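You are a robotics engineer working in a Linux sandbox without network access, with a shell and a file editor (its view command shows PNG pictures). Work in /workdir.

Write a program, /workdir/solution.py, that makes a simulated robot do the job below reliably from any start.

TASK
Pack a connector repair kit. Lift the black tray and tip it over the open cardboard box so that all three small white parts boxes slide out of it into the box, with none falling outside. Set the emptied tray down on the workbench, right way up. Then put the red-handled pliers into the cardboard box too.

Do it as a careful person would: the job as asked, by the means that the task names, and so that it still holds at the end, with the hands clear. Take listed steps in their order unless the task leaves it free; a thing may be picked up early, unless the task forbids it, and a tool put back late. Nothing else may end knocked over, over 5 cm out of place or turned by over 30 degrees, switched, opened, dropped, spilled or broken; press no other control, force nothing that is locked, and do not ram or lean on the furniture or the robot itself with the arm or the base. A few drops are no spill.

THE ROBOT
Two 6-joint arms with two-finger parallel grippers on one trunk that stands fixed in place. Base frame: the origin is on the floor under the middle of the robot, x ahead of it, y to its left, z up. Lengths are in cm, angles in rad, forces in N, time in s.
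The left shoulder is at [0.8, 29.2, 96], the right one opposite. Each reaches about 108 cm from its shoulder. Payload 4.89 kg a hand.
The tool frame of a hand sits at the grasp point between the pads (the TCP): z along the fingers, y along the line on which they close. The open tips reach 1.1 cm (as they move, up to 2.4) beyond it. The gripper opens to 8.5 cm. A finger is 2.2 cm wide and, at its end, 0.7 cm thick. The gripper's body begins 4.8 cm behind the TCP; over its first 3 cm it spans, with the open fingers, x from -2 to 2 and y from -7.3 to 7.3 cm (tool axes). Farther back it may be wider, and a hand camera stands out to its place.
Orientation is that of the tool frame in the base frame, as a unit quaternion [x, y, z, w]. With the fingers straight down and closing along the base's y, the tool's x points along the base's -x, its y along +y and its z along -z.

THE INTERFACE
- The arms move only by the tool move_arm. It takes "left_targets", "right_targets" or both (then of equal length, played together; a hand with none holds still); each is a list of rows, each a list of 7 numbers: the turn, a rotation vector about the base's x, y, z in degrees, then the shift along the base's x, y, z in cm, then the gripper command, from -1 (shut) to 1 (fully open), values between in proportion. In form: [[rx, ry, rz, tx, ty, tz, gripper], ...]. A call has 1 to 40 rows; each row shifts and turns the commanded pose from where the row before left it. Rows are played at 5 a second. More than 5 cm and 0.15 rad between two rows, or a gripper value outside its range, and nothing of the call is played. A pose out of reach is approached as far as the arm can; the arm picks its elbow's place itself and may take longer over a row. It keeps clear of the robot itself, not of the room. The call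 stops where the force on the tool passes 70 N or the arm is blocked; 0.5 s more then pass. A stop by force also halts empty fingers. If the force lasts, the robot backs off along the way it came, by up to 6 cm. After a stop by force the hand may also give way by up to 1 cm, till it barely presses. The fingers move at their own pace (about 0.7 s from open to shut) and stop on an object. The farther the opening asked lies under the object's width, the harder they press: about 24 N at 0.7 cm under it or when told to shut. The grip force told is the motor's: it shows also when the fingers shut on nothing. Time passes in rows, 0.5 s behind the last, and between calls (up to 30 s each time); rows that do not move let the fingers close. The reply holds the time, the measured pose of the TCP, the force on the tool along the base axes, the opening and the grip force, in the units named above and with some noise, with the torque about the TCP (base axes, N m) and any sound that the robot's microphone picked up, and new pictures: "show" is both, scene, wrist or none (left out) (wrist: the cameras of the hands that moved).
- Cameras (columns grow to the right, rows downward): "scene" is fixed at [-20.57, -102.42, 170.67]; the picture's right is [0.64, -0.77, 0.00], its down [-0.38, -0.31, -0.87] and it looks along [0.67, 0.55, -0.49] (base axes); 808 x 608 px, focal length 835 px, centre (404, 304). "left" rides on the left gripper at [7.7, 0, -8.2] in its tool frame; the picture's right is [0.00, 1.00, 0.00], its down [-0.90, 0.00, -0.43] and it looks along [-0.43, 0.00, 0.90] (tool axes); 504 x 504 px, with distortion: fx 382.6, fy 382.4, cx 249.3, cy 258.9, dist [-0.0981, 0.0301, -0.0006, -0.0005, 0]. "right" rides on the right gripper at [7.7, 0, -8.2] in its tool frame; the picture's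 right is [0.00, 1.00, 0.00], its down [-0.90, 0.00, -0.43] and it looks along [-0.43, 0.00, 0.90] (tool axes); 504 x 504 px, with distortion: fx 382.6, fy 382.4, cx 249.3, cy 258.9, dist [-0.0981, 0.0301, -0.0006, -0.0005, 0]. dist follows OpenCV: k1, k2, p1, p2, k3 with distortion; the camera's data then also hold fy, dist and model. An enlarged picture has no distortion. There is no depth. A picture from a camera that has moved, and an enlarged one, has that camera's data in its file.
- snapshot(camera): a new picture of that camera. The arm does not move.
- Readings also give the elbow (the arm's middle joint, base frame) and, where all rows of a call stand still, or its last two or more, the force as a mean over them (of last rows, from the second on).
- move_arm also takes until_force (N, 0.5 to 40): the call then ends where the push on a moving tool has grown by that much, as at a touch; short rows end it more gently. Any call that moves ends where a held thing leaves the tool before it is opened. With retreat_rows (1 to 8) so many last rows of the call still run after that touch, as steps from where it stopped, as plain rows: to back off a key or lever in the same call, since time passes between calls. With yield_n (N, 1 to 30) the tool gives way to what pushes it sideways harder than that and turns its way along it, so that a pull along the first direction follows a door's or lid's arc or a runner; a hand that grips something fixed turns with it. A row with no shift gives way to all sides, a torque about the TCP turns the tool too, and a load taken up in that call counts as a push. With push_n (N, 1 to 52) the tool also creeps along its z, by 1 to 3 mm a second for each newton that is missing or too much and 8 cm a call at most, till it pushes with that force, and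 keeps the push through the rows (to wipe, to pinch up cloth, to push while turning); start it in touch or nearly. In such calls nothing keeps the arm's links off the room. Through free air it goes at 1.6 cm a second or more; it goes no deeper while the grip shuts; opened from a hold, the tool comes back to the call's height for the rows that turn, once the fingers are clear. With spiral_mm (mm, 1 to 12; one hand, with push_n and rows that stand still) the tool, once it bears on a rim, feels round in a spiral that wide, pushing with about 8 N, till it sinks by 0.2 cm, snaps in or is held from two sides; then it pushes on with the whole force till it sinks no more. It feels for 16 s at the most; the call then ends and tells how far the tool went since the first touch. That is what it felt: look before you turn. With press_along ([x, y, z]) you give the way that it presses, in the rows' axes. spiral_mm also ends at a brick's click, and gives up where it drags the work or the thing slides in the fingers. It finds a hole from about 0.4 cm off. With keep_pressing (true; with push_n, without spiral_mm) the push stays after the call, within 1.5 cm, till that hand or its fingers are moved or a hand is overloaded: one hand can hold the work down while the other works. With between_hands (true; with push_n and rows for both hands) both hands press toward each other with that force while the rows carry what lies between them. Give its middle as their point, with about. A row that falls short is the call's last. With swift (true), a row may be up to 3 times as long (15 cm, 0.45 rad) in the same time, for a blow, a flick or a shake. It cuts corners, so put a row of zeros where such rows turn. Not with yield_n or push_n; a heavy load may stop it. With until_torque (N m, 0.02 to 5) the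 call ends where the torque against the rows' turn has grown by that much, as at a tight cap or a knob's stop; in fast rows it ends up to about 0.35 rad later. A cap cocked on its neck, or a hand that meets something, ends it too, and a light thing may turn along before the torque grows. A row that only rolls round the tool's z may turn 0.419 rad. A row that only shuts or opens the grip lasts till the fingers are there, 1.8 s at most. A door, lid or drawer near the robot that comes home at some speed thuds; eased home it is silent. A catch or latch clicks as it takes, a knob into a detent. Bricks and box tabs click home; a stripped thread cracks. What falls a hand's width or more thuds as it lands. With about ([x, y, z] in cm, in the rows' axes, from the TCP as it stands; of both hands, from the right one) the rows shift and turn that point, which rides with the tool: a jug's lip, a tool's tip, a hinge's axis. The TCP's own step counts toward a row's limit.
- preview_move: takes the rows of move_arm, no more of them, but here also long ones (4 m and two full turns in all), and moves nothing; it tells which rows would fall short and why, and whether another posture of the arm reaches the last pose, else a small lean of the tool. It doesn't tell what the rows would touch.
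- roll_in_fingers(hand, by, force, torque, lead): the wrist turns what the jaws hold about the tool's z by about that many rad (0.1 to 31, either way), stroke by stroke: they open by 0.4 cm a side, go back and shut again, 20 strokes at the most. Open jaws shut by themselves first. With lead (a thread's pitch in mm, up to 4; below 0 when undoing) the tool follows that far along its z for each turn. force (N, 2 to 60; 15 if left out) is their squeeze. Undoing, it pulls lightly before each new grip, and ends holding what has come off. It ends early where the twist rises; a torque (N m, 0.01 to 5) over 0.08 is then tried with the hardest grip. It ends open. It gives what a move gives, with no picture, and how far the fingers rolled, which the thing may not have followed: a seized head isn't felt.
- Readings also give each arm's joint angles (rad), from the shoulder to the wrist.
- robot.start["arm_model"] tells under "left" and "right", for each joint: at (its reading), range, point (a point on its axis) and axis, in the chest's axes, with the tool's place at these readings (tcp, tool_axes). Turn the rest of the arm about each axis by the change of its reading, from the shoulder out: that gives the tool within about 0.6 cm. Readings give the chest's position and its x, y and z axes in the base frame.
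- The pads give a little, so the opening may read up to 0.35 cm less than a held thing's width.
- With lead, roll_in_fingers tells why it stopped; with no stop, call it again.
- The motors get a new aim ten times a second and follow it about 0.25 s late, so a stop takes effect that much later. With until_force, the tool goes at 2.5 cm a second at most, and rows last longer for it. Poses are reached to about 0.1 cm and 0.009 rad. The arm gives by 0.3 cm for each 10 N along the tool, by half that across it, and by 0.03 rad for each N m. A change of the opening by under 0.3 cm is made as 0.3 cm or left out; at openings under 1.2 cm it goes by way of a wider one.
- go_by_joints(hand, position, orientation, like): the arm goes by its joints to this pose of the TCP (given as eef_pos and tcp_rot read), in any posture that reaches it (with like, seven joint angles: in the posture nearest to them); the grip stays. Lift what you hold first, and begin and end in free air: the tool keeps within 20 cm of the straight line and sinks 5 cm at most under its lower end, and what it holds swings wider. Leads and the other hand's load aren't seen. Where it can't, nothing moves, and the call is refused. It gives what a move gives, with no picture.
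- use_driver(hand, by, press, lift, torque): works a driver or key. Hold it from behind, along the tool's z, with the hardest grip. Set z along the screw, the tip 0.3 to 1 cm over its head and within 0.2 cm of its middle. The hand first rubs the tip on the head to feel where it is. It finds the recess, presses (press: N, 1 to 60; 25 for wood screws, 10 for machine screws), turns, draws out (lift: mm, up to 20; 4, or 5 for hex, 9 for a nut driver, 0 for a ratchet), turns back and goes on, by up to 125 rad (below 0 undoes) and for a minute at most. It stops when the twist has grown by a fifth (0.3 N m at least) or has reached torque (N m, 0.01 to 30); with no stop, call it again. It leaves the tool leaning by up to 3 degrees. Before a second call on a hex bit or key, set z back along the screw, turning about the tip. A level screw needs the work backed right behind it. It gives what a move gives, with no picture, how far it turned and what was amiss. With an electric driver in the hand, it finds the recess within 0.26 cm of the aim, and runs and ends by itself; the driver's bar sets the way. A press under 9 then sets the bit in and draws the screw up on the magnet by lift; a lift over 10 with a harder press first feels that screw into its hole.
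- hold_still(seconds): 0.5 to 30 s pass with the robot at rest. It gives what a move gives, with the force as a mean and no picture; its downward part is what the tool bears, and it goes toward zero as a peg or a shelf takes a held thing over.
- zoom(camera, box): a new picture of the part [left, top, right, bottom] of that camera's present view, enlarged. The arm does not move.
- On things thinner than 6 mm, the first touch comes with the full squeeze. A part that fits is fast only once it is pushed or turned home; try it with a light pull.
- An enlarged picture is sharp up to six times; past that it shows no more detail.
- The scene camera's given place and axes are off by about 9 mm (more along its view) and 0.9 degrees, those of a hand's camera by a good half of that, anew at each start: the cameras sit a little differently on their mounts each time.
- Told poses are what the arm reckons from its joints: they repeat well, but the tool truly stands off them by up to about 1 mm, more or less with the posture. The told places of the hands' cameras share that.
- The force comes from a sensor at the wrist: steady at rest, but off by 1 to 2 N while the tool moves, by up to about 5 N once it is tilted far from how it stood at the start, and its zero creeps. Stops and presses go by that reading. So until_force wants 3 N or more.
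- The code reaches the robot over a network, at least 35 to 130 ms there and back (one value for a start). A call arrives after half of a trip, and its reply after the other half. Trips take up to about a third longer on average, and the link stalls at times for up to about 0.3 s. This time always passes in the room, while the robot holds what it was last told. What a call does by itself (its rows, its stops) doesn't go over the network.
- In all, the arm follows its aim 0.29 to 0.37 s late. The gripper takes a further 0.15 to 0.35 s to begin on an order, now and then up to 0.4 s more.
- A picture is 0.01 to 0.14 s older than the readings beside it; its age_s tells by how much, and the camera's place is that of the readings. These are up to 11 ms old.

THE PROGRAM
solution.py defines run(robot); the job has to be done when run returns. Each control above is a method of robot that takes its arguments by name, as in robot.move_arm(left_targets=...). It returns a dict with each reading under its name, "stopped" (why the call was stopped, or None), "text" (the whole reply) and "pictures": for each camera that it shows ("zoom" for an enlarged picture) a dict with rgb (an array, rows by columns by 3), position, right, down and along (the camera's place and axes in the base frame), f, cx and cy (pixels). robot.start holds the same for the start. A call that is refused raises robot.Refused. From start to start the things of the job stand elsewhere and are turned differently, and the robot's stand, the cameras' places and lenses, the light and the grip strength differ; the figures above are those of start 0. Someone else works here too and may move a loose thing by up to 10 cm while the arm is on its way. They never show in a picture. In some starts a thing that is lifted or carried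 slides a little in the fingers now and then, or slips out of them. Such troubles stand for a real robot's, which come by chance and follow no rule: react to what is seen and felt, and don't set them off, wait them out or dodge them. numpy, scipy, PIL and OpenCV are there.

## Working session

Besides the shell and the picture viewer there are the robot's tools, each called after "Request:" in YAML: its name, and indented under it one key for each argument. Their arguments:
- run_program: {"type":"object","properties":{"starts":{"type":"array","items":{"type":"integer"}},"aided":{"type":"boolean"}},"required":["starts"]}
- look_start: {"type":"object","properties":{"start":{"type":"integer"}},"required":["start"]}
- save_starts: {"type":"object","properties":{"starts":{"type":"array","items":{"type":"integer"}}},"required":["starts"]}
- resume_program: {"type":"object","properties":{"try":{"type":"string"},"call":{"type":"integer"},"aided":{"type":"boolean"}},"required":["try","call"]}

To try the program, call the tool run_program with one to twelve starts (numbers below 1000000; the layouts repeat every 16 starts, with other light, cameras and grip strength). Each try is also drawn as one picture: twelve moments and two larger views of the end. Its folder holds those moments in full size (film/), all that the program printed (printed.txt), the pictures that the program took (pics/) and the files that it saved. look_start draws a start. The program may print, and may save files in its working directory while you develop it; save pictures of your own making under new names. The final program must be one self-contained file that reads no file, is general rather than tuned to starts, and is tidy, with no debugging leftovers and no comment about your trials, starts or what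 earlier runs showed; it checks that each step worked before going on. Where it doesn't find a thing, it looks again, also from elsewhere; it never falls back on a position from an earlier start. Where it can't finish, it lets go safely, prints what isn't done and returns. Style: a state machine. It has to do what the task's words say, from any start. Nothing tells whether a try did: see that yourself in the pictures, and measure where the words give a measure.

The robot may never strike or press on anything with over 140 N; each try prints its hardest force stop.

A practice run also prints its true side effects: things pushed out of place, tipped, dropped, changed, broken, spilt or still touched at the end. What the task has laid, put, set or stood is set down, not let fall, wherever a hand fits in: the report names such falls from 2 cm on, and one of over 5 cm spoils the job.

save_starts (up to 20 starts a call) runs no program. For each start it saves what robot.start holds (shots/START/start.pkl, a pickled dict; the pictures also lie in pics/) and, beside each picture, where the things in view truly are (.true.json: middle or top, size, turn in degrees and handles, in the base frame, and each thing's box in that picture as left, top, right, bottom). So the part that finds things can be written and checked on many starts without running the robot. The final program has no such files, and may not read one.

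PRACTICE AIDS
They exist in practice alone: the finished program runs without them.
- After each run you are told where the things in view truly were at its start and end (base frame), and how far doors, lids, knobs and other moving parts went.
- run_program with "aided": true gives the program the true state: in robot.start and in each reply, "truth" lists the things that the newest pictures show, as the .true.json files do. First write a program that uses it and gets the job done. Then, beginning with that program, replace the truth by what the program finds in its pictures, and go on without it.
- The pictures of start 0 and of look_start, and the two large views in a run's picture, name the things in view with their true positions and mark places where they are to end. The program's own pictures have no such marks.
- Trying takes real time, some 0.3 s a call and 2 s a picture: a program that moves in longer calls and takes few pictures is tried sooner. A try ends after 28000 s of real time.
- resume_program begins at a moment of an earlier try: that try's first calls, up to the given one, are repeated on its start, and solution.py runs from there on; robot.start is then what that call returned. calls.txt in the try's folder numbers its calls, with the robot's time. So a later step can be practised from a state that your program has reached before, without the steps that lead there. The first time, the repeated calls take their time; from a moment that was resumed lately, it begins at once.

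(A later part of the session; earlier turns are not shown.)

```bash
cd /workdir && cat src/e_job.py
```

```text
# ------------------------------------------------------------------------------------- the job

# Tilt of the tray (degrees), and its lip's offset beyond the box's middle and height over the rim.
# The wrist hangs low when the tray is upright, which sets the height.
POUR_PATH = np.array([[40, -6, 8], [65, -1.5, 9.5], [90, 3, 11], [108, 3, 11], [120, 3, 15]], float)
BRIM_TILT = 88  # the parts boxes still lie safely on the tray's wall
MOST_VISITS = 24  # of any one state


class Job:
    """The state machine.  Each state is a method that returns the next state.

    survey -> inspect_tray -> grip_tray -> carry_tray -> aim_tray -> tip_tray -> set_tray_down
           -> inspect_tray -> inspect_box -> inspect_pliers -> grip_pliers -> lay_pliers
           -> inspect_pliers

    The inspect states check the step before them, and are where the job resumes after a setback.
    """

    def __init__(self, robot):
        readings = dict(robot.start)
        self.troubles = (Setback, robot.Refused)
        self.left, self.right = Hand(robot, "left", readings), Hand(robot, "right", readings)
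        self.box = Box()
        self.tray, self.pliers = Tray(self.box), Pliers(self.box)
        self.views = None  # the latest pair of pictures
        self.watcher = self.watched = None  # the hand that watches the box, and what it sees
        self.home = None  # the tray's place on the bench
        self.in_tray = self.tipped = 0  # parts boxes seen in the tray, and tipped out of it
        self.contents = None  # what the box holds
        self.open_items = {"parts": "tipping all three parts boxes into the cardboard box",
                           "tray": "setting the emptied tray down",
                           "pliers": "laying the pliers into the cardboard box"}

    def run(self):
        state, counts = self.survey, Counter()
        while state is not None and counts[state] < MOST_VISITS:
            counts[state] += 1
            try:
                state = state()
            except self.troubles as trouble:
                print(f"{state.__name__}: {trouble}")
                counts[str(trouble)] += 1
                is_hopeless = counts[str(trouble)] >= getattr(trouble, "patience", 3)
                state = None if is_hopeless else self.after_setback(state)
        self.withdraw()
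        print("Not done: " + "; ".join(self.open_items.values()) if self.open_items else "Done.")

    def after_setback(self, state):
        if self.left.held:
            return self.set_tray_down
        if self.right.held:
            return self.lay_pliers
        if state in (self.survey, self.inspect_box):
            return state
        if state in (self.inspect_pliers, self.grip_pliers, self.lay_pliers):
            return self.inspect_pliers
        return self.inspect_tray

    def withdraw(self):
        """Put back whatever is still held, and take both hands clear."""
        for hand in (self.left, self.right):
            try:
                if hand.held:
                    self.carry(hand, compose(hand.held.state, hand.hold))
                    hand.put_back()
                y = 0.75 * hand.base[1]
                hand.aim((54, y, 132), (76, y, BENCH_Z))
            except self.troubles as trouble:
                print(f"withdraw: {trouble}")

    # ---- looking

    def leads(self, hand, thing):
        """Where to look closely: where the thing was last seen, then what wide looks suggest."""
        if thing.state is not None:
            yield thing.state[:3]
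        for y in thing.sweep:
            fit = thing.find([hand.look_from((56, y, 134), (77, y, BENCH_Z))])
            if fit and fit.support > 0.45:
                yield fit.state[:3]
        if thing.box:
            yield thing.box.state[:3]

    def locate(self, hand, thing):
        """Find a thing in two close pictures."""
        if self.watcher is hand:
            self.watcher = None
        for lead in self.leads(hand, thing):
            for _ in range(2):
                target = at_height(lead, RIM_Z if thing is self.box else BENCH_Z)
                eye = at_height(lead - [thing.eye_back, 0, 0], thing.eye_z)
                if thing.box:
                    eye += thing.box.way_out(lead, 16.0)
                self.views = [hand.look_from(eye + [0, side * 6 * hand.outward, 0], target)
                              for side in (1, -1)]
                fit = thing.find(self.views)
                if fit and thing.convinces(fit):
                    thing.state = fit.state
                    return
                if not fit or fit.support < 0.45 or np.linalg.norm((fit.state[:3] - lead)[:2]) < 4:
                    break
                lead = fit.state[:3]
        raise Setback(f"found no sign of {thing.name}", patience=2)

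    def watch_box(self, hand):
        """Put a hand beside the box, out of the other's way, with the box in its view."""
        x, y = self.box.state[:2]
        view = hand.look_from((x - 12, y + hand.outward * 36, 130), (x, y, RIM_Z - 2),
                              -hand.outward * np.radians(70))
        self.watcher, self.watched = hand, self.box.fit([view], self.box.state).state

    def box_has_moved(self):
        """Compare the box with the watching hand's earlier picture, and follow it if it has moved."""
        view = self.watcher.look()
        fit = self.box.fit([view], self.watched, (2.5, 1.5, 0.8))
        if fit.support > 0.55 and not differ(self.watched, fit.state, 1.5, 0.1):
            return False
        fit = self.box.find([view])
        if not fit or fit.support < 0.55:
            raise Setback("the cardboard box is out of sight")
        change = fit.state - self.watched
        change[5] = wrap(change[5], np.pi)
        self.box.state, self.watched = self.box.state + change, self.watched + change
        return differ(change, np.zeros(6), 1.5, 0.1)

    # ---- taking and carrying

    def open_grasps(self, hand, thing):
        """The grasps for which the hand has room; the easiest that has not failed comes first."""
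        options = []
        for grasp in thing.grasps(self.views):
            pose = grasp_pose(thing, grasp, grasp.openings[0])
            room = min(hand.room(pose, grasp.openings[0], self.box),
                       hand.room(drawn_back(pose, 5.0), FULL_OPENING, self.box))
            failures = sum(not differ(pose, miss, 1.2, 0.2) for miss in thing.misses)
            if room > 0.0:
                options.append((grasp.cost + 0.15 * abs(pose[5]) + tilt_of(pose)
                                - 3 * np.tanh(room / 1.2) + 1.2 * failures, grasp))
        return [grasp for _, grasp in sorted(options, key=lambda option: option[0])]

    def pick_up(self, hand, thing):
        """Take a thing, first drawing it out from under the box's flaps; True if the hold is firm."""
        grasp = next(iter(self.open_grasps(hand, thing)), None)
        if grasp is None:
            raise Setback(f"there is no room to take {thing.name}", patience=3)
        pose = grasp_pose(thing, grasp, grasp.openings[0])
        thing.misses.append(pose)
        hand.travel(drawn_back(pose, 5.0))
        thing.confirm(hand.look())
        if self.box_has_moved():
            raise Setback("the cardboard box has moved")
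        hand.take(thing, grasp, self.box.way_out(thing.extent(), 3.5 if grasp.is_firm else 7.5))
        thing.misses.clear()
        return grasp.is_firm

    def over_rim(self, hand, pose):
        """The pose, raised until the held thing would pass over the box."""
        lowest = hand.held.extent(compose(pose, relative(hand.hold, np.zeros(6))))[..., 2].min()
        return hand.overhead(pose, pose[2] + RIM_Z + hand.held.headroom - lowest)

    def across(self, hand, start, end):
        return [hand.within_reach(pose) for pose in hand.between(start, end, 8)]

    def carry(self, hand, pose, above=5.0):
        """Bring the held thing up, over and down to just above a pose."""
        hand.move(*self.across(hand, self.over_rim(hand, hand.pose), self.over_rim(hand, pose)),
                  hand.within_reach(raised(pose, above), 0.3), step=3.0, swing=0.1)

    # ---- the tray

    def survey(self):
        self.left.aim((56, 30, 134), (77, 30, BENCH_Z))
        self.locate(self.right, self.box)
        self.watch_box(self.right)
        return self.inspect_tray

    def inspect_tray(self):
        tray = self.tray
        self.locate(self.left, tray)
        if self.home is None:
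            self.home = tray.state.copy()
        self.in_tray = round(tray.parts(self.views) + 0.2)
        if tray.is_set_down and not tray.lies_on_bench():
            tray.is_set_down = False
            raise Setback("the tray has not come to lie flat", patience=3)
        if self.in_tray or not tray.is_set_down:
            return self.grip_tray
        del self.open_items["tray"]
        return self.inspect_box

    def grip_tray(self):
        is_firm = self.pick_up(self.left, self.tray)
        return self.carry_tray if self.in_tray and is_firm else self.set_tray_down

    def pour_poses(self, *tilts):
        """The left hand's poses that tilt the tray toward the robot, with its lip over the box."""
        side = np.sign(self.left.hold[1])
        outward = wrap(self.box.state[5] + np.pi / 2, np.pi)
        lip = np.array([0, -side * TRAY_SIZE[1] / 2, TRAY_HEIGHT])
        poses = []
        for tilt in tilts:
            beyond, over = (np.interp(tilt, POUR_PATH[:, 0], POUR_PATH[:, i]) for i in (1, 2))
            tray = pose_at(at_height(self.box.state[:2] + beyond * heading(outward), RIM_Z + over),
                           outward - side * np.pi / 2, lean_toward(outward, np.radians(tilt)))
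            poses.append(self.left.within_reach(
                compose(shifted(tray, -axes_of(tray) @ lip), self.left.hold)))
        return poses

    def carry_tray(self):
        """Up over the free front strip of the bench, across to the box, and tilt to the brim."""
        hand = self.left
        top = hand.pose
        if self.box.distance(self.tray.extent()).min() > 3:
            top[0] += self.home[0] - 4.0 - self.tray.state[0]
        hand.move(*self.across(hand, self.over_rim(hand, top), *self.pour_poses(40)),
                  *self.pour_poses(52, 65, 78, BRIM_TILT), step=2.5, swing=0.08)
        return self.aim_tray

    def aim_tray(self):
        if not self.box_has_moved():
            return self.tip_tray
        self.left.move(*self.pour_poses(BRIM_TILT), step=2.0, swing=0.08)
        return self.aim_tray

    def tip_tray(self):
        hand = self.left
        lip = to_base(hand.held_pose, [0, -np.sign(hand.hold[1]) * TRAY_SIZE[1] / 2, TRAY_HEIGHT])
        if self.box.distance(lip) > -5.0:
            raise Setback("the tray's lip is not well over the box")
        hand.move(*self.pour_poses(108, 118), swing=0.036)
        self.tipped = max(self.tipped, self.in_tray)
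        hand.move(*self.pour_poses(108, 90, 65), step=3.0, swing=0.11)
        return self.set_tray_down

    def tray_place(self):
        """The left hand's pose that sets the tray down at its home, or as near as there is room."""
        hand = self.left
        options = []
        for half, dx, dy in product((0, np.pi), (0, -1.5, -3, 2), (0, 2, -2, 4, -4)):
            tray = state_at(self.home[0] + dx, self.home[1] + dy, BENCH_Z, self.home[5] + half)
            pose = compose(tray, hand.hold)
            room = min(hand.room(raised(pose, 5.0), 2.5, self.box), hand.room(pose, 2.5, self.box),
                       self.box.distance(self.tray.extent(tray)).min() - FLAP_OUT)
            failures = sum(not differ(pose, miss, 3.0, 0.2) for miss in self.tray.misses)
            options.append((np.hypot(dx, dy) + 5 * abs(pose[5] - hand.pose[5]) + 10 * failures
                            + 100 * (room < 0.3) - 3 * min(room, 2.0), pose))
        return min(options, key=lambda option: option[0])[1]

    def set_tray_down(self):
        hand = self.left
        place = self.tray_place()
        self.carry(hand, place)
        if hand.lower(place) > 2.5:
            self.tray.misses.append(place)
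            raise Setback("something is in the tray's place")
        self.tray.state[:6] = compose(place, relative(hand.hold, np.zeros(6)))
        hand.let_go()
        self.tray.is_set_down = True
        return self.inspect_tray

    # ---- the pliers

    def inspect_box(self):
        self.locate(self.right, self.box)
        self.contents = self.box.contents(self.views)
        faces = self.contents.sum() * self.box.cell ** 2 / PART_AREA
        print("dbg in box", faces, self.tipped)
        if faces > (1.3 if self.tipped >= 3 else 2.6):  # on end, a parts box shows half as much
            del self.open_items["parts"]
        self.watch_box(self.left)
        return self.inspect_pliers

    def inspect_pliers(self):
        pliers = self.pliers
        self.locate(self.right, pliers)
        handles = pliers.vertices(pliers.state)
        if self.box.distance(handles).max() > 0.5 or handles[:, 2].max() > RIM_Z:
            return self.grip_pliers
        if not pliers.is_set_down and len(pliers.misses) < 2 and self.open_grasps(self.right, pliers):
            return self.grip_pliers  # they fell in, and can be laid properly
        del self.open_items["pliers"]
        return None

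    def grip_pliers(self):
        if self.pick_up(self.right, self.pliers) or self.box.distance(self.pliers.state[:3]) < 0:
            return self.lay_pliers
        self.right.put_back()
        return self.inspect_pliers

    def pliers_place(self):
        """The right hand's pose at the box's floor, where the pliers will lie flat and steady.

        That is across the tops of lying parts boxes, or on a clear stretch of the floor.
        """
        hand, box = self.right, self.box
        along = self.pliers.footprint[:, 0, 0]
        spots = lattice(np.arange(-4, 4.1), np.arange(-6, 6.1), 0).reshape(-1, 3)
        near_parts = box.grown(self.contents, 2.0)
        near_tall = box.grown(box.on_edge(self.contents), 1.2)
        options = []
        for yaw in np.radians(np.arange(0, 360, 15)):
            under = self.pliers.extent(pose_at((0, 0, 0), yaw)) + spots[:, None, None]
            margins = -rectangle_distance(under, BOX_SIZE).max((1, 2)) - BOX_WALL
            cells = np.round((under - box.inside[0, 0]) / box.cell).astype(int)[..., :2]
            cells = tuple(np.moveaxis(np.clip(cells, 0, np.subtract(near_parts.shape, 1)), -1, 0))
            borne = self.contents[cells].mean(2)
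            on_top = np.minimum(borne[:, along < -2].mean(1), borne[:, along > 2].mean(1))
            scores = np.maximum(on_top + borne.mean(1), 1.4 * ~near_parts[cells].any((1, 2)))
            scores -= 1.5 * near_tall[cells].any((1, 2))
            options += [(score + 0.1 * min(margin, 4), spot, yaw)
                        for score, margin, spot in zip(scores, margins, spots) if margin > 1.8]
        places = []
        for score, spot, yaw in sorted(options, key=lambda option: -option[0]):
            pose = compose(compose(box.state, pose_at(spot + [0, 0, 0.5], yaw)), hand.hold)
            room = min(hand.room(raised(pose, z), hand.opening + 2, box) for z in (0, 10))
            if room > 0.8 and all(differ(pose, miss, 3.0, 0.5) for miss in self.pliers.misses):
                places.append((score + 0.1 * min(room, 3) - 0.1 * abs(pose[5] - hand.pose[5]), pose))
            if len(places) == 20:
                break
        if not places:
            raise Setback("there is no room for the pliers in the box", patience=1)
        return max(places, key=lambda place: place[0])[1]

    def lay_pliers(self):
        hand = self.right
        place = self.pliers_place()
        hand.move(*self.across(hand, self.over_rim(hand, hand.pose), self.over_rim(hand, place)),
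                  step=3.0, swing=0.1)
        if self.box_has_moved():
            return self.lay_pliers
        hand.move(raised(place, 10.0), step=2.5)
        height = hand.lower(place)
        print("dbg touch", height)
        if height > (PART_HEIGHT + 2.0 if len(self.pliers.misses) < 2 else 9.0):
            self.pliers.misses.append(place)
            raise Setback("the pliers would not lie flat there")
        self.pliers.state[:6] = hand.held_pose
        hand.let_go()
        self.pliers.is_set_down = True
        return self.inspect_pliers


def run(robot):
    Job(robot).run()
```

```bash
cd /workdir && cat src/a_head.py src/b_geom.py src/d_hand.py
```

```text
"""Pack a connector repair kit.

The left hand pinches the black tray by a long wall, tips the three parts boxes into the cardboard
box and sets the tray down again.  The right hand then lays the pliers into the box.  Whichever
hand is free watches the box.  All things are found in the pictures of the hand cameras.

Lengths are in cm, angles in rad, forces in N.  A pose is (x, y, z, lean_x, lean_y, yaw): a turn by
yaw about the vertical, then a lean given as a level rotation vector.  A thing's own frame has its
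origin in the middle of its underside and x along its length.  A hand's own frame has its origin at
the TCP, y along the line on which the fingers close and z from the fingers to the wrist.
"""
from collections import Counter, namedtuple
from itertools import product

import cv2
import numpy as np
from scipy.ndimage import distance_transform_edt
from scipy.spatial.transform import Rotation

BENCH_Z = 75.0
BENCH_AREA = (52.0, 108.0, -100.0, 75.0)  # the x and y range that is searched
FLOOR_TINT = np.array([-0.01, -0.16])  # log of red over green and over blue, less the bench top's

TRAY_SIZE, TRAY_HEIGHT, TRAY_WALL = np.array([22.5, 15.0]), 3.0, 0.35
BOX_SIZE, BOX_HEIGHT, BOX_WALL = np.array([27.8, 23.6]), 16.0, 0.7
FLAP_OUT, FLAP_DROP = 1.5, 8.0  # the flaps hang down outside the walls
RIM_Z = BENCH_Z + BOX_HEIGHT
PART_AREA, PART_HEIGHT = 7.5 * 5.5, 3.5
# The middle line of one handle of the shut pliers; their jaws point along x.
HANDLE_LINE = np.array([[-7.65, 2.03], [-5.0, 2.03], [-2.0, 1.87], [0.0, 1.63], [1.2, 1.45]])
HANDLE_RADIUS, HANDLE_Z = 0.65, 0.8
PLIERS_HINGE, PLIERS_TIP, MOST_SPREAD = 4.9, 8.8, 0.3


class Setback(Exception):
    """A step did not work out; the state machine looks again and goes on from what it sees.

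    It gives up when the same setback has come `patience` times.
    """

    def __init__(self, message, patience=12):
        super().__init__(message)
        self.patience = patience


# ------------------------------------------------------------------------------------ geometry

def rotation(vector):
    return cv2.Rodrigues(np.array(vector, float))[0]


def wrap(angle, period=2 * np.pi):
    return (angle + period / 2) % period - period / 2


def heading(yaw):
    return np.array([np.cos(yaw), np.sin(yaw)])


def unit(vectors):
    return vectors / np.linalg.norm(vectors, axis=-1, keepdims=True)


def pose_at(position, yaw=0.0, lean=(0.0, 0.0)):
    return np.array([*position, *lean, yaw], float)


def lean_toward(yaw, angle):
    """The lean that swings what points down toward this heading."""
    return angle * heading(yaw - np.pi / 2)


def tilt_of(pose):
    return np.hypot(pose[3], pose[4])


def axes_of(pose):
    return rotation([pose[3], pose[4], 0]) @ rotation([0, 0, pose[5]])


def pose_from(position, axes):
    up = axes[:, 2]
    lean = np.arccos(np.clip(up[2], -1, 1)) * heading(np.arctan2(up[0], -up[1]))
    level = rotation([*-lean, 0]) @ axes
    return pose_at(position, np.arctan2(level[1, 0], level[0, 0]), lean)


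def to_base(pose, points):
    return np.asarray(points, float) @ axes_of(pose).T + pose[:3]


def to_local(pose, points):
    return (np.asarray(points, float) - pose[:3]) @ axes_of(pose)


def compose(pose, local):
    """A pose given in the frame of another one, in the base frame."""
    return pose_from(to_base(pose, local[:3]), axes_of(pose) @ axes_of(local))


def relative(pose, other):
    """The other pose in the frame of the first."""
    return pose_from(to_local(pose, other[:3]), axes_of(pose).T @ axes_of(other))


def shifted(pose, offset):
    return np.concatenate([pose[:3] + offset, pose[3:]])


def raised(pose, height):
    return shifted(pose, [0, 0, height])


def drawn_back(pose, distance):
    return shifted(pose, distance * axes_of(pose)[:, 2])


def differ(pose, other, distance, angle):
    return np.linalg.norm(pose[:2] - other[:2]) > distance or abs(wrap(pose[5] - other[5])) > angle


def at_height(xy, z):
    xy = np.asarray(xy, float)
    return np.concatenate([xy[..., :2], np.full(xy.shape[:-1] + (1,), z)], -1)


def lattice(xs, ys, z):
    return at_height(np.stack(np.meshgrid(xs, ys, indexing="ij"), -1), z)


def corners(size, z):
    return at_height(np.array([[1, 1], [-1, 1], [-1, -1], [1, -1]]) * size / 2, z)


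def rectangle_distance(points, size):
    """Signed distance to a rectangle about the origin, below zero inside."""
    over = np.abs(points[..., :2]) - size / 2
    return np.linalg.norm(np.maximum(over, 0), axis=-1) + np.minimum(over.max(-1), 0)


# -------------------------------------------------------------------------------------- moving

TOOL_AXES = np.diag([-1.0, 1.0, -1.0])  # of the robot's tool frame, in a hand's own frame
FULL_OPENING = 8.5
CAMERA_MOUNT = np.array([-7.7, 0.0, 8.2])
CLEAR_SIGHT = 0.22  # from the fingers' direction to the middle of what they leave of the picture
ARM_LENGTH, WRIST_ASIDE, WRIST_LINK, TOOL_LENGTH = 81.7, 13.3, 10.0, 24.2
MOST_YAW = 2.5
TRAVEL_Z = 104.0  # an empty hand crosses the bench no lower than this


def tip_reach(opening):
    """How far the fingertips stand beyond the TCP."""
    return np.sqrt(5.7 ** 2 - (opening / 2 - 0.55) ** 2) - 3.27


def tip_drop(pose, opening):
    """How far the lowest corner of the fingertips hangs below the TCP."""
    return np.abs(axes_of(pose)[2]) @ [1.1, opening / 2 + 0.5, tip_reach(opening)]


def grasp_pose(thing, grasp, opening):
    """The pose of the hand in which its fingertips just touch what the thing lies on."""
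    sunk = grasp.floor + tip_drop(grasp.line, opening) - grasp.line[2]
    return compose(thing.state, drawn_back(grasp.line, sunk / axes_of(grasp.line)[2, 2]))


def camera_pose(eye, target, yaw):
    """The pose from which the hand camera, at `eye`, has `target` in the clear part of its view."""
    sight = unit(target - eye)
    ahead = np.arctan2(sight[:2] @ heading(yaw), -sight[2]) - CLEAR_SIGHT
    aside = np.arcsin(sight[:2] @ heading(yaw + np.pi / 2))
    pose = pose_at(eye, yaw, lean_toward(yaw, ahead) + lean_toward(yaw + np.pi / 2, aside))
    return shifted(pose, -axes_of(pose) @ CAMERA_MOUNT)


class Hand:
    """One arm with its gripper and camera.  `readings` is shared and kept up to date."""

    def __init__(self, robot, side, readings):
        self.robot, self.side, self.readings = robot, side, readings
        self.base = np.add(readings["chest position"], readings["arm_model"][side]["point"][0])
        self.outward = np.sign(self.base[1])
        self.tint = View(robot.start["pictures"][side], self.opening).tint
        self.asked_opening = FULL_OPENING
        self.held = None  # the thing in the fingers
        self.held_width = None
        self.hold = None  # the hand's pose in that thing's frame

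    @property
    def pose(self):
        tool = Rotation.from_quat(self.readings[self.side + "_tcp_rot"]).as_matrix()
        return pose_from(self.readings[self.side + "_eef_pos"], tool @ TOOL_AXES)

    @property
    def opening(self):
        return self.readings[self.side + "_gripper_width"]

    @property
    def held_pose(self):
        return compose(self.pose, relative(self.hold, np.zeros(6)))

    # ---- reach and room

    def wrist_joints(self, pose):
        """The middles of the wrist's three joints, from the hand inward."""
        up = axes_of(pose)[:, 2]
        last = pose[:3] + TOOL_LENGTH * up
        plan = (last - self.base)[:2]
        bearing = np.arctan2(plan[1], plan[0]) + self.outward * np.arcsin(
            min(1.0, WRIST_ASIDE / np.linalg.norm(plan)))
        aside = at_height(heading(bearing + np.pi / 2), 0)
        middle = last + WRIST_LINK * unit(np.cross(up, aside))
        return np.array([last, middle, middle + self.outward * WRIST_ASIDE * aside])

    def spare_reach(self, pose):
        """How much farther the arm could stretch at this pose."""
        return ARM_LENGTH - np.linalg.norm(self.wrist_joints(pose)[2] - self.base)

    def within_reach(self, pose, spare=1.0):
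        """The pose, drawn toward the robot as far as the arm needs."""
        inward = at_height(unit((self.base - pose[:3])[:2]), 0)
        for _ in range(80):
            if self.spare_reach(pose) >= spare:
                break
            pose = shifted(pose, 0.5 * inward)
        return pose

    def balls(self, pose, opening):
        """Balls (x, y, z, radius) that enclose the hand and the wrist."""
        finger = np.array([[0, opening / 2 + 0.4, 0.8 - tip_reach(opening), 1.2],
                           [0, opening / 2 + 1.3, 2.5, 1.5], [0, 4.4 + 0.11 * opening, 6.5, 2.0]])
        body = [[0, 0, 10, 4.3], [0, 0, 15, 4.5], [0, 0, 20, 4.5], [*CAMERA_MOUNT, 3.2]]
        balls = np.vstack([finger, finger * [1, -1, 1, 1], body])
        balls[:, :3] = to_base(pose, balls[:, :3])
        return np.vstack([balls, np.column_stack([self.wrist_joints(pose), np.full(3, 5.5)])])

    def room(self, pose, opening, box):
        """The hand's least margin at a pose, to the box, the bench and the end of its reach."""
        if abs(pose[5]) > MOST_YAW or self.spare_reach(pose) < 0.5:
            return -1.0
        balls = self.balls(pose, opening)
        bulky = balls[balls[:, 3] >= 2]
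        return min(box.gap(balls), (bulky[:, 2] - bulky[:, 3]).min() - BENCH_Z)

    # ---- motion

    def play(self, rows, **options):
        """Send rows of turns and shifts; returns why the arm stopped early, or None."""
        grip = 2 * self.asked_opening / FULL_OPENING - 1
        rows = [[*map(float, row), grip] for row in rows]
        for first in range(0, len(rows), 40):
            targets = {self.side + "_targets": rows[first:first + 40]}
            self.readings.update(self.robot.move_arm(**targets, **options))
            stopped = self.readings["stopped"]
            self.check_hold()
            if stopped:
                return stopped
        return None

    def between(self, start, end, count):
        """Poses from one to the other; the middle of a held thing goes straight."""
        middle = np.zeros(3) if self.held is None else to_local(self.hold, np.zeros(3))
        ends = [shifted(pose, axes_of(pose) @ middle) for pose in (start, end)]
        return [shifted(pose, -axes_of(pose) @ middle) for pose in np.linspace(*ends, count + 1)]

    def rows_through(self, poses, step, swing):
        rows = []
        for start, end in zip([self.pose, *poses], poses):
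            change = end - start
            count = max(np.linalg.norm(change[:3]) / step, np.linalg.norm(change[3:]) / swing, 1)
            stops = self.between(start, end, int(np.ceil(count)))
            for a, b in zip(stops, stops[1:]):
                turn = Rotation.from_matrix(axes_of(b) @ axes_of(a).T).as_rotvec(degrees=True)
                rows.append([*turn, *(b - a)[:3]])
        return rows

    def move(self, *poses, step=4.0, swing=0.12):
        """Go through these poses in free air, and check that the hand arrived."""
        stopped = self.play(self.rows_through(poses, step, swing) + [np.zeros(6)])
        miss = relative(poses[-1], self.pose)
        if np.linalg.norm(miss[:3]) > 1.5 or np.linalg.norm(miss[3:]) > 0.08:
            raise Setback(f"the {self.side} hand did not arrive ({stopped})")

    def feel(self, pose, force):
        """Go slowly toward a pose; True if the hand met something on the way."""
        return self.play(self.rows_through([pose], 0.5, 0.03), until_force=force) is not None

    def overhead(self, pose, height=TRAVEL_Z):
        return self.within_reach(raised(pose, max(height - pose[2], 0)))

    def travel(self, pose):
        """Take the empty hand to a pose by way of a safe height, opening it up there."""
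        if self.pose[2] < TRAVEL_Z - 2:
            self.move(self.overhead(self.pose))
        self.asked_opening = FULL_OPENING
        self.move(*([self.overhead(pose)] if pose[2] < TRAVEL_Z else []), pose)

    # ---- holding

    def open_to(self, opening):
        self.asked_opening, self.held = opening, None
        self.play([np.zeros(6)] * 2)

    def check_hold(self):
        if self.held is None or self.opening > 0.6 * self.held_width:
            return
        self.readings.update(self.robot.hold_still(seconds=0.5))  # the fingers are still closing
        self.held_width = self.opening
        if self.opening < 0.1:
            thing, self.held = self.held, None
            thing.state = state_at(*self.held_pose[:2], BENCH_Z, 0.0)
            self.open_to(2.0)
            raise Setback(f"{thing.name} slipped out of the fingers")

    def load(self):
        """The downward force on the hand at rest."""
        self.readings.update(self.robot.hold_still(seconds=0.5))
        load = -self.readings[self.side + "_mean force"][2]
        self.check_hold()
        return load

    def grip(self, thing, grasp):
        """From just above, feel down round a thing and grip it; returns the load before the grip."""
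        first = grasp.openings[0]
        self.asked_opening = first
        self.move(drawn_back(grasp_pose(thing, grasp, first), 4.0), step=0.5)
        for opening, then in zip(grasp.openings, [*grasp.openings[1:], np.mean(grasp.width)]):
            if opening != first:
                self.open_to(opening)
            touch = grasp_pose(thing, grasp, opening)
            if not self.feel(drawn_back(touch, -1.2), force=4.0):
                self.move(touch)
            if relative(touch, self.pose)[2] > (0.9 if thing.lies_on_bench() else 1.4):
                self.let_go(first)
                raise Setback(f"a finger landed on something at {thing.name}", patience=6)
            growth = tip_drop(grasp.line, then) - tip_drop(grasp.line, opening)
            self.move(drawn_back(self.pose, max(growth + 0.2, 0.05)))
        empty = self.load()
        self.open_to(0.0)
        if not grasp.width[0] < self.opening < grasp.width[1]:
            self.let_go(first)
            raise Setback(f"the fingers missed {thing.name}")
        self.held, self.held_width, thing.is_set_down = thing, self.opening, False
        self.hold = relative(thing.state, self.pose)
        return empty

    def take(self, thing, grasp, aside):
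        """Grip a thing, draw it aside, lift it a little and weigh it."""
        empty = self.grip(thing, grasp)
        if aside.any():
            self.move(self.within_reach(shifted(self.pose, aside + [0, 0, 1.0]), 0.3), step=1.0)
            thing.state[:3] += aside
        self.move(self.within_reach(raised(self.pose, 3.0), 0.3), step=1.0)
        if not thing.weights[0] < self.load() - empty < thing.weights[1]:
            self.put_back()
            raise Setback(f"the load did not feel like {thing.name}")

    def put_back(self):
        """Set the held thing down where it was lifted."""
        self.lower(compose(self.held.state, self.hold))
        self.let_go()

    def lower(self, pose):
        """Feel the held thing down until it rests; returns how high above the pose that is.

        A thing that has turned in the fingers touches with one end first; pressing levels it.
        """
        height = np.inf
        for force in (4.0, 9.0, 9.0, 9.0):
            self.feel(raised(pose, -1.5), force)
            before, height = height, self.pose[2] - pose[2]
            if height < 0.4 or before - height < 0.15:
                break
        return height

    def let_go(self, opening=None):
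        """Open the fingers a little and draw them clear."""
        self.open_to(opening or min(self.opening + 2.0, FULL_OPENING))
        self.move(self.within_reach(drawn_back(self.pose, 5.0), 0.3), step=1.5)

    # ---- looking

    def look(self):
        picture = self.robot.snapshot(camera=self.side)["pictures"][self.side]
        return View(picture, self.opening, self.tint)

    def aim(self, eye, target, yaw=0.0):
        """Point the camera at a target, from `eye` or from as near to it as the arm gets."""
        eye, target = np.array(eye, float), np.array(target, float)
        for _ in range(3):
            pose = camera_pose(eye, target, yaw)
            reachable = self.within_reach(pose, 2.0)
            eye += (reachable - pose)[:3]
        self.travel(reachable)

    def look_from(self, eye, target, yaw=0.0):
        self.aim(eye, target, yaw)
        return self.look()
```

```bash
cd /workdir && cat src/c_vision.py
```

```text
# -------------------------------------------------------------------------------------- seeing

def soft_step(value, edge, width):
    return 0.5 + 0.5 * np.tanh((value - edge) / width)


class View:
    """One picture of a hand camera, with its colours taken relative to the bench top's.

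    Without a tint, the camera's colour cast is measured on the floor before the bench.
    """

    def __init__(self, picture, opening, tint=None):
        self.picture = picture
        self.eye = np.asarray(picture["position"], float)
        rgb = cv2.GaussianBlur(picture["rgb"].astype(np.float32), (0, 0), 0.7)
        log = np.log(rgb + 6)
        self.usable = self.beside_fingers(opening)
        chroma = log[..., :1] - log[..., 1:]
        self.tint = self.floor_tint(chroma) - FLOOR_TINT if tint is None else tint
        chroma[rgb[..., 2] > 248] = self.tint  # overexposed pixels tell nothing of the colour
        over_green, self.warm = np.moveaxis(chroma - self.tint, -1, 0)
        self.red = soft_step(over_green, 0.55, 0.15) * soft_step(self.warm - over_green, 0.5, -0.15)
        self.brown = (soft_step(self.warm, 0.36, 0.1) * soft_step(over_green, 0.5, -0.1)
                      * soft_step(over_green, -0.05, 0.05))
        self.dim = -(log + [0, *self.tint]).max(2)
        bench = (np.hypot(over_green, self.warm) < 0.1) & self.usable
        level = np.percentile(self.dim[bench if bench.mean() > 0.02 else self.usable], 30)
        self.black = soft_step(self.dim, level + 0.6, 0.2) * (1 - self.brown)
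        self.white = 1 - soft_step(self.dim, level + 0.4, 0.1)

    def beside_fingers(self, opening):
        """The pixels that the fingers cannot cover."""
        rows, columns = np.indices(self.picture["rgb"].shape[:2])
        below = (rows - self.picture["cy"]) / self.picture["f"]
        aside = np.abs(columns - self.picture["cx"]) / self.picture["f"]
        return (below < 0.05 + 0.007 * opening) | (aside < (opening / 2 - 0.6) / 10.5)

    def floor_tint(self, chroma):
        """The commonest colour on the near side of the bench."""
        points = lattice(np.arange(0, BENCH_AREA[0], 0.5), np.arange(-90, 90, 0.5), BENCH_Z)
        green, blue = (self.sample(chroma[..., i], points).ravel() for i in (0, 1))
        bins = np.arange(-1.0, 0.5, 0.01)
        counts = cv2.GaussianBlur(np.histogram2d(green, blue, (bins, bins))[0], (0, 0), 1.5)
        return bins[list(np.unravel_index(counts.argmax(), counts.shape))] + 0.005

    def pixels(self, points):
        p = self.picture
        ray = np.asarray(points, float) - self.eye
        depth = np.maximum(ray @ p["along"], 1e-3)
        x, y = np.clip(ray @ p["right"] / depth, -2, 2), np.clip(ray @ p["down"] / depth, -2, 2)
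        k1, k2, p1, p2, k3 = p.get("dist", np.zeros(5))
        r2 = x * x + y * y
        radial = 1 + r2 * (k1 + r2 * (k2 + r2 * k3))
        column = p["f"] * (x * radial + 2 * p1 * x * y + p2 * (r2 + 2 * x * x)) + p["cx"]
        row = p.get("fy", p["f"]) * (y * radial + p1 * (r2 + 2 * y * y) + 2 * p2 * x * y) + p["cy"]
        return column.astype(np.float32), row.astype(np.float32)

    def sample(self, layer, points):
        """A layer's values where these points of the base frame show; NaN where they don't."""
        column, row = (np.atleast_2d(a) for a in self.pixels(points))
        masked = np.where(self.usable, layer, np.nan).astype(np.float32)
        values = cv2.remap(masked, column, row, cv2.INTER_LINEAR, borderValue=np.nan)
        return values.reshape(np.shape(points)[:-1])

    def onto(self, points, z):
        """Where the sight lines to these points meet the height z."""
        ray = points - self.eye
        return self.eye + ray * (z - self.eye[2]) / np.minimum(ray[..., 2:], -1e-3)

    def matches(self, layer, heights, distance, inner, outer, yaws, count=3):
        """Likely (x, y, yaw) of a flat shape, given by the signed distance to its edge.

        The layer has to be high in the inner range of that distance and low in the outer one.
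        """
        cell = 0.45
        xs, ys = np.arange(*BENCH_AREA[:2], cell), np.arange(*BENCH_AREA[2:], cell)
        layers = [self.sample(layer, lattice(xs, ys, z)) for z in heights]
        plan = np.nan_to_num(2 * np.fmin.reduce(layers) - 1)
        span = np.arange(-48, 49) * cell
        scores = []
        for yaw in yaws:
            away = distance(lattice(span, span, 0) @ rotation([0, 0, yaw]))
            on, off = ((low < away) & (away < high) for low, high in (inner, outer))
            kernel = (on / on.sum() - off / off.sum()) / 2
            scores.append(cv2.filter2D(plan, -1, kernel, borderType=cv2.BORDER_CONSTANT))
        score, best_yaw = np.max(scores, 0), yaws[np.argmax(scores, 0)]
        places = []
        while len(places) < count and score.max() > 0.25:
            i, j = np.unravel_index(score.argmax(), score.shape)
            places.append((xs[i], ys[j], best_yaw[i, j]))
            score[np.hypot(xs[:, None] - xs[i], ys - ys[j]) < 5] = 0
        return places


# support: the share of the visible outline that lies on an edge; weakest: the same for the worst
# of its four sides; seen: the share of the outline that is visible.
Fit = namedtuple("Fit", "state support weakest seen")
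# A way to take a thing, in its frame.  The hand's z axis passes through the origin of `line`, the
# fingertips feel their way down to the height `floor` at each of the openings in turn, and the
# shut fingers should read `width`.  A grasp that is not firm only serves to shift the thing.
Grasp = namedtuple("Grasp", "line floor openings width is_firm cost")


class Thing:
    """A model whose outline is fitted to pictures.  Its state is a pose and a hinge's spread."""

    spacing, padding, contrast, tolerance = 0.5, 0.0, 0.3, 0.45
    bleed = 0.0  # the angle by which the blur of a bright ground eats into the outline
    reaches = (2.5, 1.5, 1.0, 0.6, 0.6)  # how far edges are sought, round by round
    least = Fit(None, support=0.72, weakest=0.3, seen=0.5)
    may_tilt, hinged = True, False
    eye_back, eye_z = 5.0, 116.0  # from where it is seen best

    def __init__(self, box=None):
        self.box = box
        self.state = None
        self.depth_error = 0.0  # of the camera along its view, as the thing's size has shown it
        self.is_set_down = False
        self.misses = []  # poses of the hand in which a grasp or a set-down has failed

    def lies_on_bench(self):
        return self.state[2] == BENCH_Z and tilt_of(self.state) == 0

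    def extent(self, pose=None):
        """Points all over the thing's underside, at this pose or where it was last seen."""
        return to_base(self.state if pose is None else pose, self.footprint)

    def loops(self, view, vertices):
        """The outline as anticlockwise loops of vertex numbers."""
        flat = view.onto(vertices, BENCH_Z)[:, :2].astype(np.float32)
        return [cv2.convexHull(flat, returnPoints=False)[:, 0]]

    def edges(self, view, vertices, reach):
        """Points of the outline as mixes of vertices, their normals, and how far off an edge is."""
        mixes, directions, one = [], [], np.eye(len(vertices))
        for loop in self.loops(view, vertices):
            for a, b in zip(loop, np.roll(loop, -1)):
                count = round(np.linalg.norm(vertices[b] - vertices[a]) / self.spacing)
                shares = (np.arange(count) + 0.5) / max(count, 1)
                mixes.append(np.outer(1 - shares, one[a]) + np.outer(shares, one[b]))
                directions.append(np.tile(vertices[b] - vertices[a], (count, 1)))
        mixes = np.vstack(mixes)
        points = mixes @ vertices
        normals = unit(np.cross(np.vstack(directions), view.eye - points))
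        steps = np.arange(-reach - 0.3, reach + 0.35, 0.1)
        padding = self.padding - self.bleed * np.linalg.norm(view.eye - points, axis=1, keepdims=True)
        lines = points[:, None] + (steps + padding)[..., None] * normals[:, None]
        profiles = view.sample(self.layer(view), lines)
        if self.box is not None and self.box.state is not None:
            profiles[self.box.hides(view, points)] = np.nan
        drops = np.nan_to_num(sum(profiles[:, i:i - 6] - profiles[:, 6 - i:len(steps) - i]
                                  for i in range(3)) / 3)
        best = (drops * (1 - 0.3 * np.abs(steps[3:-3]) / reach)).argmax(1)
        found = drops[np.arange(len(best)), best] > self.contrast
        seen = found | ~np.isnan(profiles).any(1)
        return mixes, normals, steps[3:-3][best], seen, found

    def fit(self, views, start, reaches=None, free=False):
        """Move the model until its outline lies on edges.  Unless free, it keeps height and lean."""
        state = np.array(start, float)
        holds = np.array([0, 0, *((0.05, 2, 2) if free else (2, 1e7, 1e7)), 0, 0 if self.hinged else 1])
        damping = np.diag(holds + [0.2, 0.2, 0.2, 5, 5, 5, 5])
        for reach in reaches or self.reaches:
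            vertices = self.vertices(state)
            mixes, normals, offsets, seen, found = map(
                np.concatenate, zip(*(self.edges(view, vertices, reach) for view in views)))
            if found.sum() < 10:
                return Fit(np.array(start, float), 0.0, 0.0, seen.mean())
            motions = [(self.vertices(state + 1e-3 * step) - vertices) / 1e-3 for step in np.eye(7)]
            slopes = np.column_stack([((mixes @ motion) * normals).sum(1) for motion in motions])
            misses = offsets
            for width in (reach, reach / 2, reach / 4):
                weighted = slopes.T * found / (1 + (misses / width) ** 2) ** 2
                change = np.linalg.solve(weighted @ slopes + damping,
                                         weighted @ offsets - holds * (state - start))
                misses = offsets - slopes @ change
            state += change
            state[6] = np.clip(state[6], 0, MOST_SPREAD)
        if not free:
            state[2:5] = start[2:5]
        agrees = (found & (np.abs(misses) < self.tolerance))[seen]
        sides = np.round((np.arctan2(normals[:, 1], normals[:, 0]) - state[5]) / (np.pi / 2))[seen] % 4
        shares = [agrees[sides == side].mean() for side in range(4) if (sides == side).sum() >= 10]
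        return Fit(state, agrees.mean(), min(shares, default=0.0), seen.mean())

    def convinces(self, fit):
        return all(value >= least for value, least in zip(fit[1:], self.least[1:]))

    def find(self, views):
        """The best fit in these views, or None.  Two views also give the height and the lean."""
        free = self.may_tilt and len(views) > 1
        fits = []
        for guess in self.guesses(views[0], free):
            fit = self.fit(views, guess, free=free)
            if self.vertices(fit.state)[:, 2].min() > BENCH_Z - 3.0:
                fits.append(fit)
                if min(fit.support, fit.seen) > 0.92 and fit.weakest > 0.8:
                    break
        best = max(fits, default=None, key=lambda fit: (
            self.convinces(fit), (fit.support + 0.2 * fit.weakest) * min(fit.seen + 0.3, 1)))
        self.depth_error = 0.0
        if best and free and tilt_of(best.state) < 0.09 and best.state[2] < BENCH_Z + 2.5:
            self.depth_error = best.state[2] - BENCH_Z
            best.state[2:5] = BENCH_Z, 0, 0
        return best

    def confirm(self, view):
        """Refine the state in a close picture, which has to show the thing where it was found."""
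        view.eye = view.eye + self.depth_error * np.asarray(view.picture["along"])
        fit = self.fit([view], self.state, (1.8, 1.0, 0.6, 0.5))
        if (fit.support < 0.65 or fit.weakest < 0.3 or differ(self.state, fit.state, 2.3, 0.12)
                or abs(fit.state[6] - self.state[6]) > 0.06):
            raise Setback(f"a close look did not show {self.name} in the same place")
        self.state = fit.state


def state_at(x, y, z, yaw, lean=(0.0, 0.0), spread=0.0):
    return np.append(pose_at((x, y, z), yaw, lean), spread)


class Box(Thing):
    name = "the cardboard box"
    sweep = (-8, -32, 16)  # the y of the wide looks for it
    reaches = (4.0, 2.5, 1.5, 0.8, 0.8)
    least = Fit(None, support=0.65, weakest=0.3, seen=0.7)
    may_tilt = False
    eye_back, eye_z = 9.0, 132.0
    solid = np.vstack([corners(BOX_SIZE, BOX_HEIGHT), corners(BOX_SIZE - 0.8, 0),
                       corners(BOX_SIZE + [2 * FLAP_OUT, -1], BOX_HEIGHT - FLAP_DROP),
                       corners(BOX_SIZE + [-1, 2 * FLAP_OUT], BOX_HEIGHT - FLAP_DROP)])
    cell = 0.25
    inside = lattice(np.arange(-13, 13.1, cell), np.arange(-11, 11.1, cell), PART_HEIGHT + 0.5)

    def layer(self, view):
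        return view.brown

    def vertices(self, state):
        return to_base(state, self.solid)

    def guesses(self, view, free):
        places = view.matches(view.brown, (BENCH_Z, RIM_Z), lambda p: rectangle_distance(p, BOX_SIZE),
                              (-3.5, -0.5), (1.5, 4.5), np.radians(np.arange(0, 180, 10)))
        for (x, y, yaw), quarter in product(places, (0, np.pi / 2)):
            yield state_at(x, y, BENCH_Z, yaw + quarter)

    def distance(self, points):
        """Signed level distance to the outside of the walls."""
        return rectangle_distance(to_local(self.state, points), BOX_SIZE)

    def hides(self, view, points):
        below, at_rim = self.distance(points), self.distance(view.onto(points, RIM_Z))
        crosses = np.where(below < 0, at_rim > -BOX_WALL, at_rim < FLAP_OUT / 2)
        return crosses & (points[..., 2] < RIM_Z)

    def gap(self, balls):
        """The least distance between balls (x, y, z, radius) and the walls and flaps."""
        plan = self.distance(balls[:, :3])
        flap = np.interp(balls[:, 2], (RIM_Z - FLAP_DROP, RIM_Z), (FLAP_OUT, BOX_WALL))
        plan = np.maximum(np.maximum(plan - flap, -plan - BOX_WALL), 0)
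        return (np.hypot(plan, np.maximum(balls[:, 2] - RIM_Z, 0)) - balls[:, 3]).min()

    def way_out(self, points, margin):
        """The shift along the bench that takes something beside the box this far from its walls."""
        middle = points.reshape(-1, 3).mean(0)
        shift = np.zeros(3)
        while self.distance(middle) > 0 and self.distance(points + shift).min() < margin:
            shift[1] += np.copysign(0.5, middle[1] - self.state[1])
        return shift

    def contents(self, views):
        """Which cells of `inside` hold something paler than cardboard."""
        points = to_base(self.state, self.inside)
        warm = np.fmax.reduce([np.where(self.hides(view, points), np.nan,
                                        view.sample(view.warm, points)) for view in views])
        if np.isnan(warm).all():
            return np.zeros(warm.shape, bool)
        return self.wider_than(warm < np.nanpercentile(warm, 65) - 0.2, 1.0)

    def on_edge(self, contents):
        """The cells of parts boxes that stand on edge, and so are narrower than lying ones."""
        lying = self.grown(self.wider_than(contents, 5.1), 1.0)
        return self.wider_than(contents & ~lying, 1.75)

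    def grown(self, cells, margin):
        return distance_transform_edt(~cells) * self.cell <= margin if cells.any() else cells

    def wider_than(self, cells, width):
        return self.grown(~self.grown(~cells, width / 2), width / 2)


class Tray(Thing):
    name = "the tray"
    sweep = (30, 6, 54)
    contrast, bleed = 0.33, 0.005
    weights = (0.4, 6.0)
    headroom = 4.0  # over the box's rim, on the way
    solid = np.vstack([corners(TRAY_SIZE, TRAY_HEIGHT), corners(TRAY_SIZE - 0.4, 0.3)])
    footprint = lattice(*np.linspace(-TRAY_SIZE / 2, TRAY_SIZE / 2, 15).T, 0)

    def layer(self, view):
        return view.dim

    def vertices(self, state):
        return to_base(state, self.solid)

    def guesses(self, view, free):
        def places(z):
            return view.matches(view.black, (z + 1, z + 3), lambda p: rectangle_distance(p, TRAY_SIZE),
                                (-1.6, 0), (0.8, 2.8), np.radians(np.arange(0, 180, 10)))
        for x, y, yaw in places(BENCH_Z):
            yield state_at(x, y, BENCH_Z, yaw)
        for z in BENCH_Z + np.array([3, 9, 16] if free else []):
            for (x, y, yaw), tilt, quarter in product(places(z), (0.4, 0.9), range(4)):
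                yield state_at(x, y, z, yaw, tilt * heading(yaw + quarter * np.pi / 2))

    def whiteness(self, views, local):
        """How surely a parts box fills these places of the tray, from 0 to 1."""
        points = to_base(self.state, at_height(local, TRAY_HEIGHT))
        return np.nan_to_num(np.fmin.reduce([view.sample(view.white, points) for view in views]))

    def parts(self, views):
        """How many parts boxes the white area inside the tray amounts to."""
        inside = lattice(np.arange(-10, 10.1, 0.25), np.arange(-6.25, 6.3, 0.25), 0)
        return self.whiteness(views, inside).sum() * 0.25 ** 2 / PART_AREA

    def grasps(self, views):
        """Pinches of the walls; the best is the middle of a long wall that faces away."""
        for quarter, offset in product(range(4), (0, -2, 2, -4, 4)):
            outward, is_short = quarter * np.pi / 2, quarter % 2 == 0
            wall = (TRAY_SIZE[quarter % 2] - TRAY_WALL) / 2 * heading(outward)
            frame = pose_at(at_height(wall + offset * heading(outward + np.pi / 2), 1.5), outward)
            room = to_base(frame, lattice(np.arange(-2.3, -0.9, 0.2), np.arange(-1.4, 1.5, 0.2), 0))
            cost = (15 * self.whiteness(views, room).mean() + 0.15 * abs(offset) + 0.5 * is_short
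                    + 0.6 * (1 - np.cos(self.state[5] + outward)))
            for side, lean in product((1, -1), (0, 0.3, -0.3, 0.55, -0.55)):
                line = compose(frame, pose_at((0, 0, 0), side * np.pi / 2, (lean, 0)))
                is_firm = not is_short and side > 0 and lean == 0
                yield Grasp(line, TRAY_WALL, (2.5,), (0.12, 0.8), is_firm,
                            cost + 2 * (not is_firm) + 2 * abs(lean))


class Pliers(Thing):
    name = "the pliers"
    sweep = (-40, -16, -64)
    spacing, padding, tolerance = 0.25, HANDLE_RADIUS - 0.25, 0.22
    reaches = (1.5, 1.0, 0.7, 0.5, 0.5)
    hinged = True
    weights = (0.8, 5.0)
    headroom = 9.0
    footprint = lattice(np.arange(-8.5, PLIERS_TIP, 0.5), np.arange(-2.5, 2.6, 0.5), 0)

    def layer(self, view):
        return view.red

    def swung(self, points, spread):
        """Points of the left handle when the pliers are open by this spread on each side."""
        hinge = pose_at((PLIERS_HINGE, 0, 0), -spread)
        return to_base(hinge, at_height(points, HANDLE_Z) - hinge[:3])

    def vertices(self, state):
        spine = HANDLE_LINE + np.outer([-0.2, 0, 0, 0, 0.2], [1, 0])
        left = self.swung(np.vstack([spine - [0, 0.25], spine[::-1] + [0, 0.25]]), state[6])
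        return to_base(state, np.vstack([left, left[::-1] * [1, -1, 1]]))

    def loops(self, view, vertices):
        return np.arange(len(vertices)).reshape(2, -1)

    def guesses(self, view, free):
        for z, spread in product(BENCH_Z + np.array([0, 4.5] if free else [0]), (0, 0.26, 0.13)):
            line = self.swung(HANDLE_LINE, spread)

            def distance(points):
                along = np.clip(points[..., 0], line[0, 0], line[-1, 0])
                across = np.abs(points[..., 1]) - np.interp(along, line[:, 0], line[:, 1])
                return np.hypot(points[..., 0] - along, across) - HANDLE_RADIUS
            for x, y, yaw in view.matches(view.red, (z + HANDLE_Z,), distance, (-1, 0), (0.4, 1.4),
                                          np.radians(np.arange(0, 360, 8)), count=2):
                yield state_at(x, y, z, yaw, spread=spread)
                reverse = [x, y] + line[[0, -1], 0].sum() * heading(yaw)
                yield state_at(*reverse, z, yaw + np.pi)

    def grasps(self, views):
        """Across the front of both handles, near the balance; in a tight spot, across one."""
        spread = self.state[6]
        openings = (6.6,) if spread < 0.05 else (min(6.8 + 10 * spread, 8.5), 5.6)
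        for yaw, pitch in product((0, np.pi), (0, 0.3, -0.3, 0.55, -0.55)):
            line = pose_at((0.4 + 4 * spread, 0, HANDLE_Z), yaw, (0, pitch))
            yield Grasp(line, 0.0, openings, (3.6, 5.4), True, 2 * abs(pitch))
            for side, roll in product((1, -1), (0, 0.2, 0.33, 0.44, 0.53)):
                handle = self.swung(HANDLE_LINE[2], spread) * [1, side, 1]
                line = compose(pose_at(handle, -side * (spread + 0.08)),
                               pose_at((0, 0, 0), yaw, (-side * roll, pitch)))
                yield Grasp(line, 0.0, (2.8, 1.9), (0.7, 1.6), False,
                            2 + 2 * abs(pitch) + 12 * roll ** 2)
```

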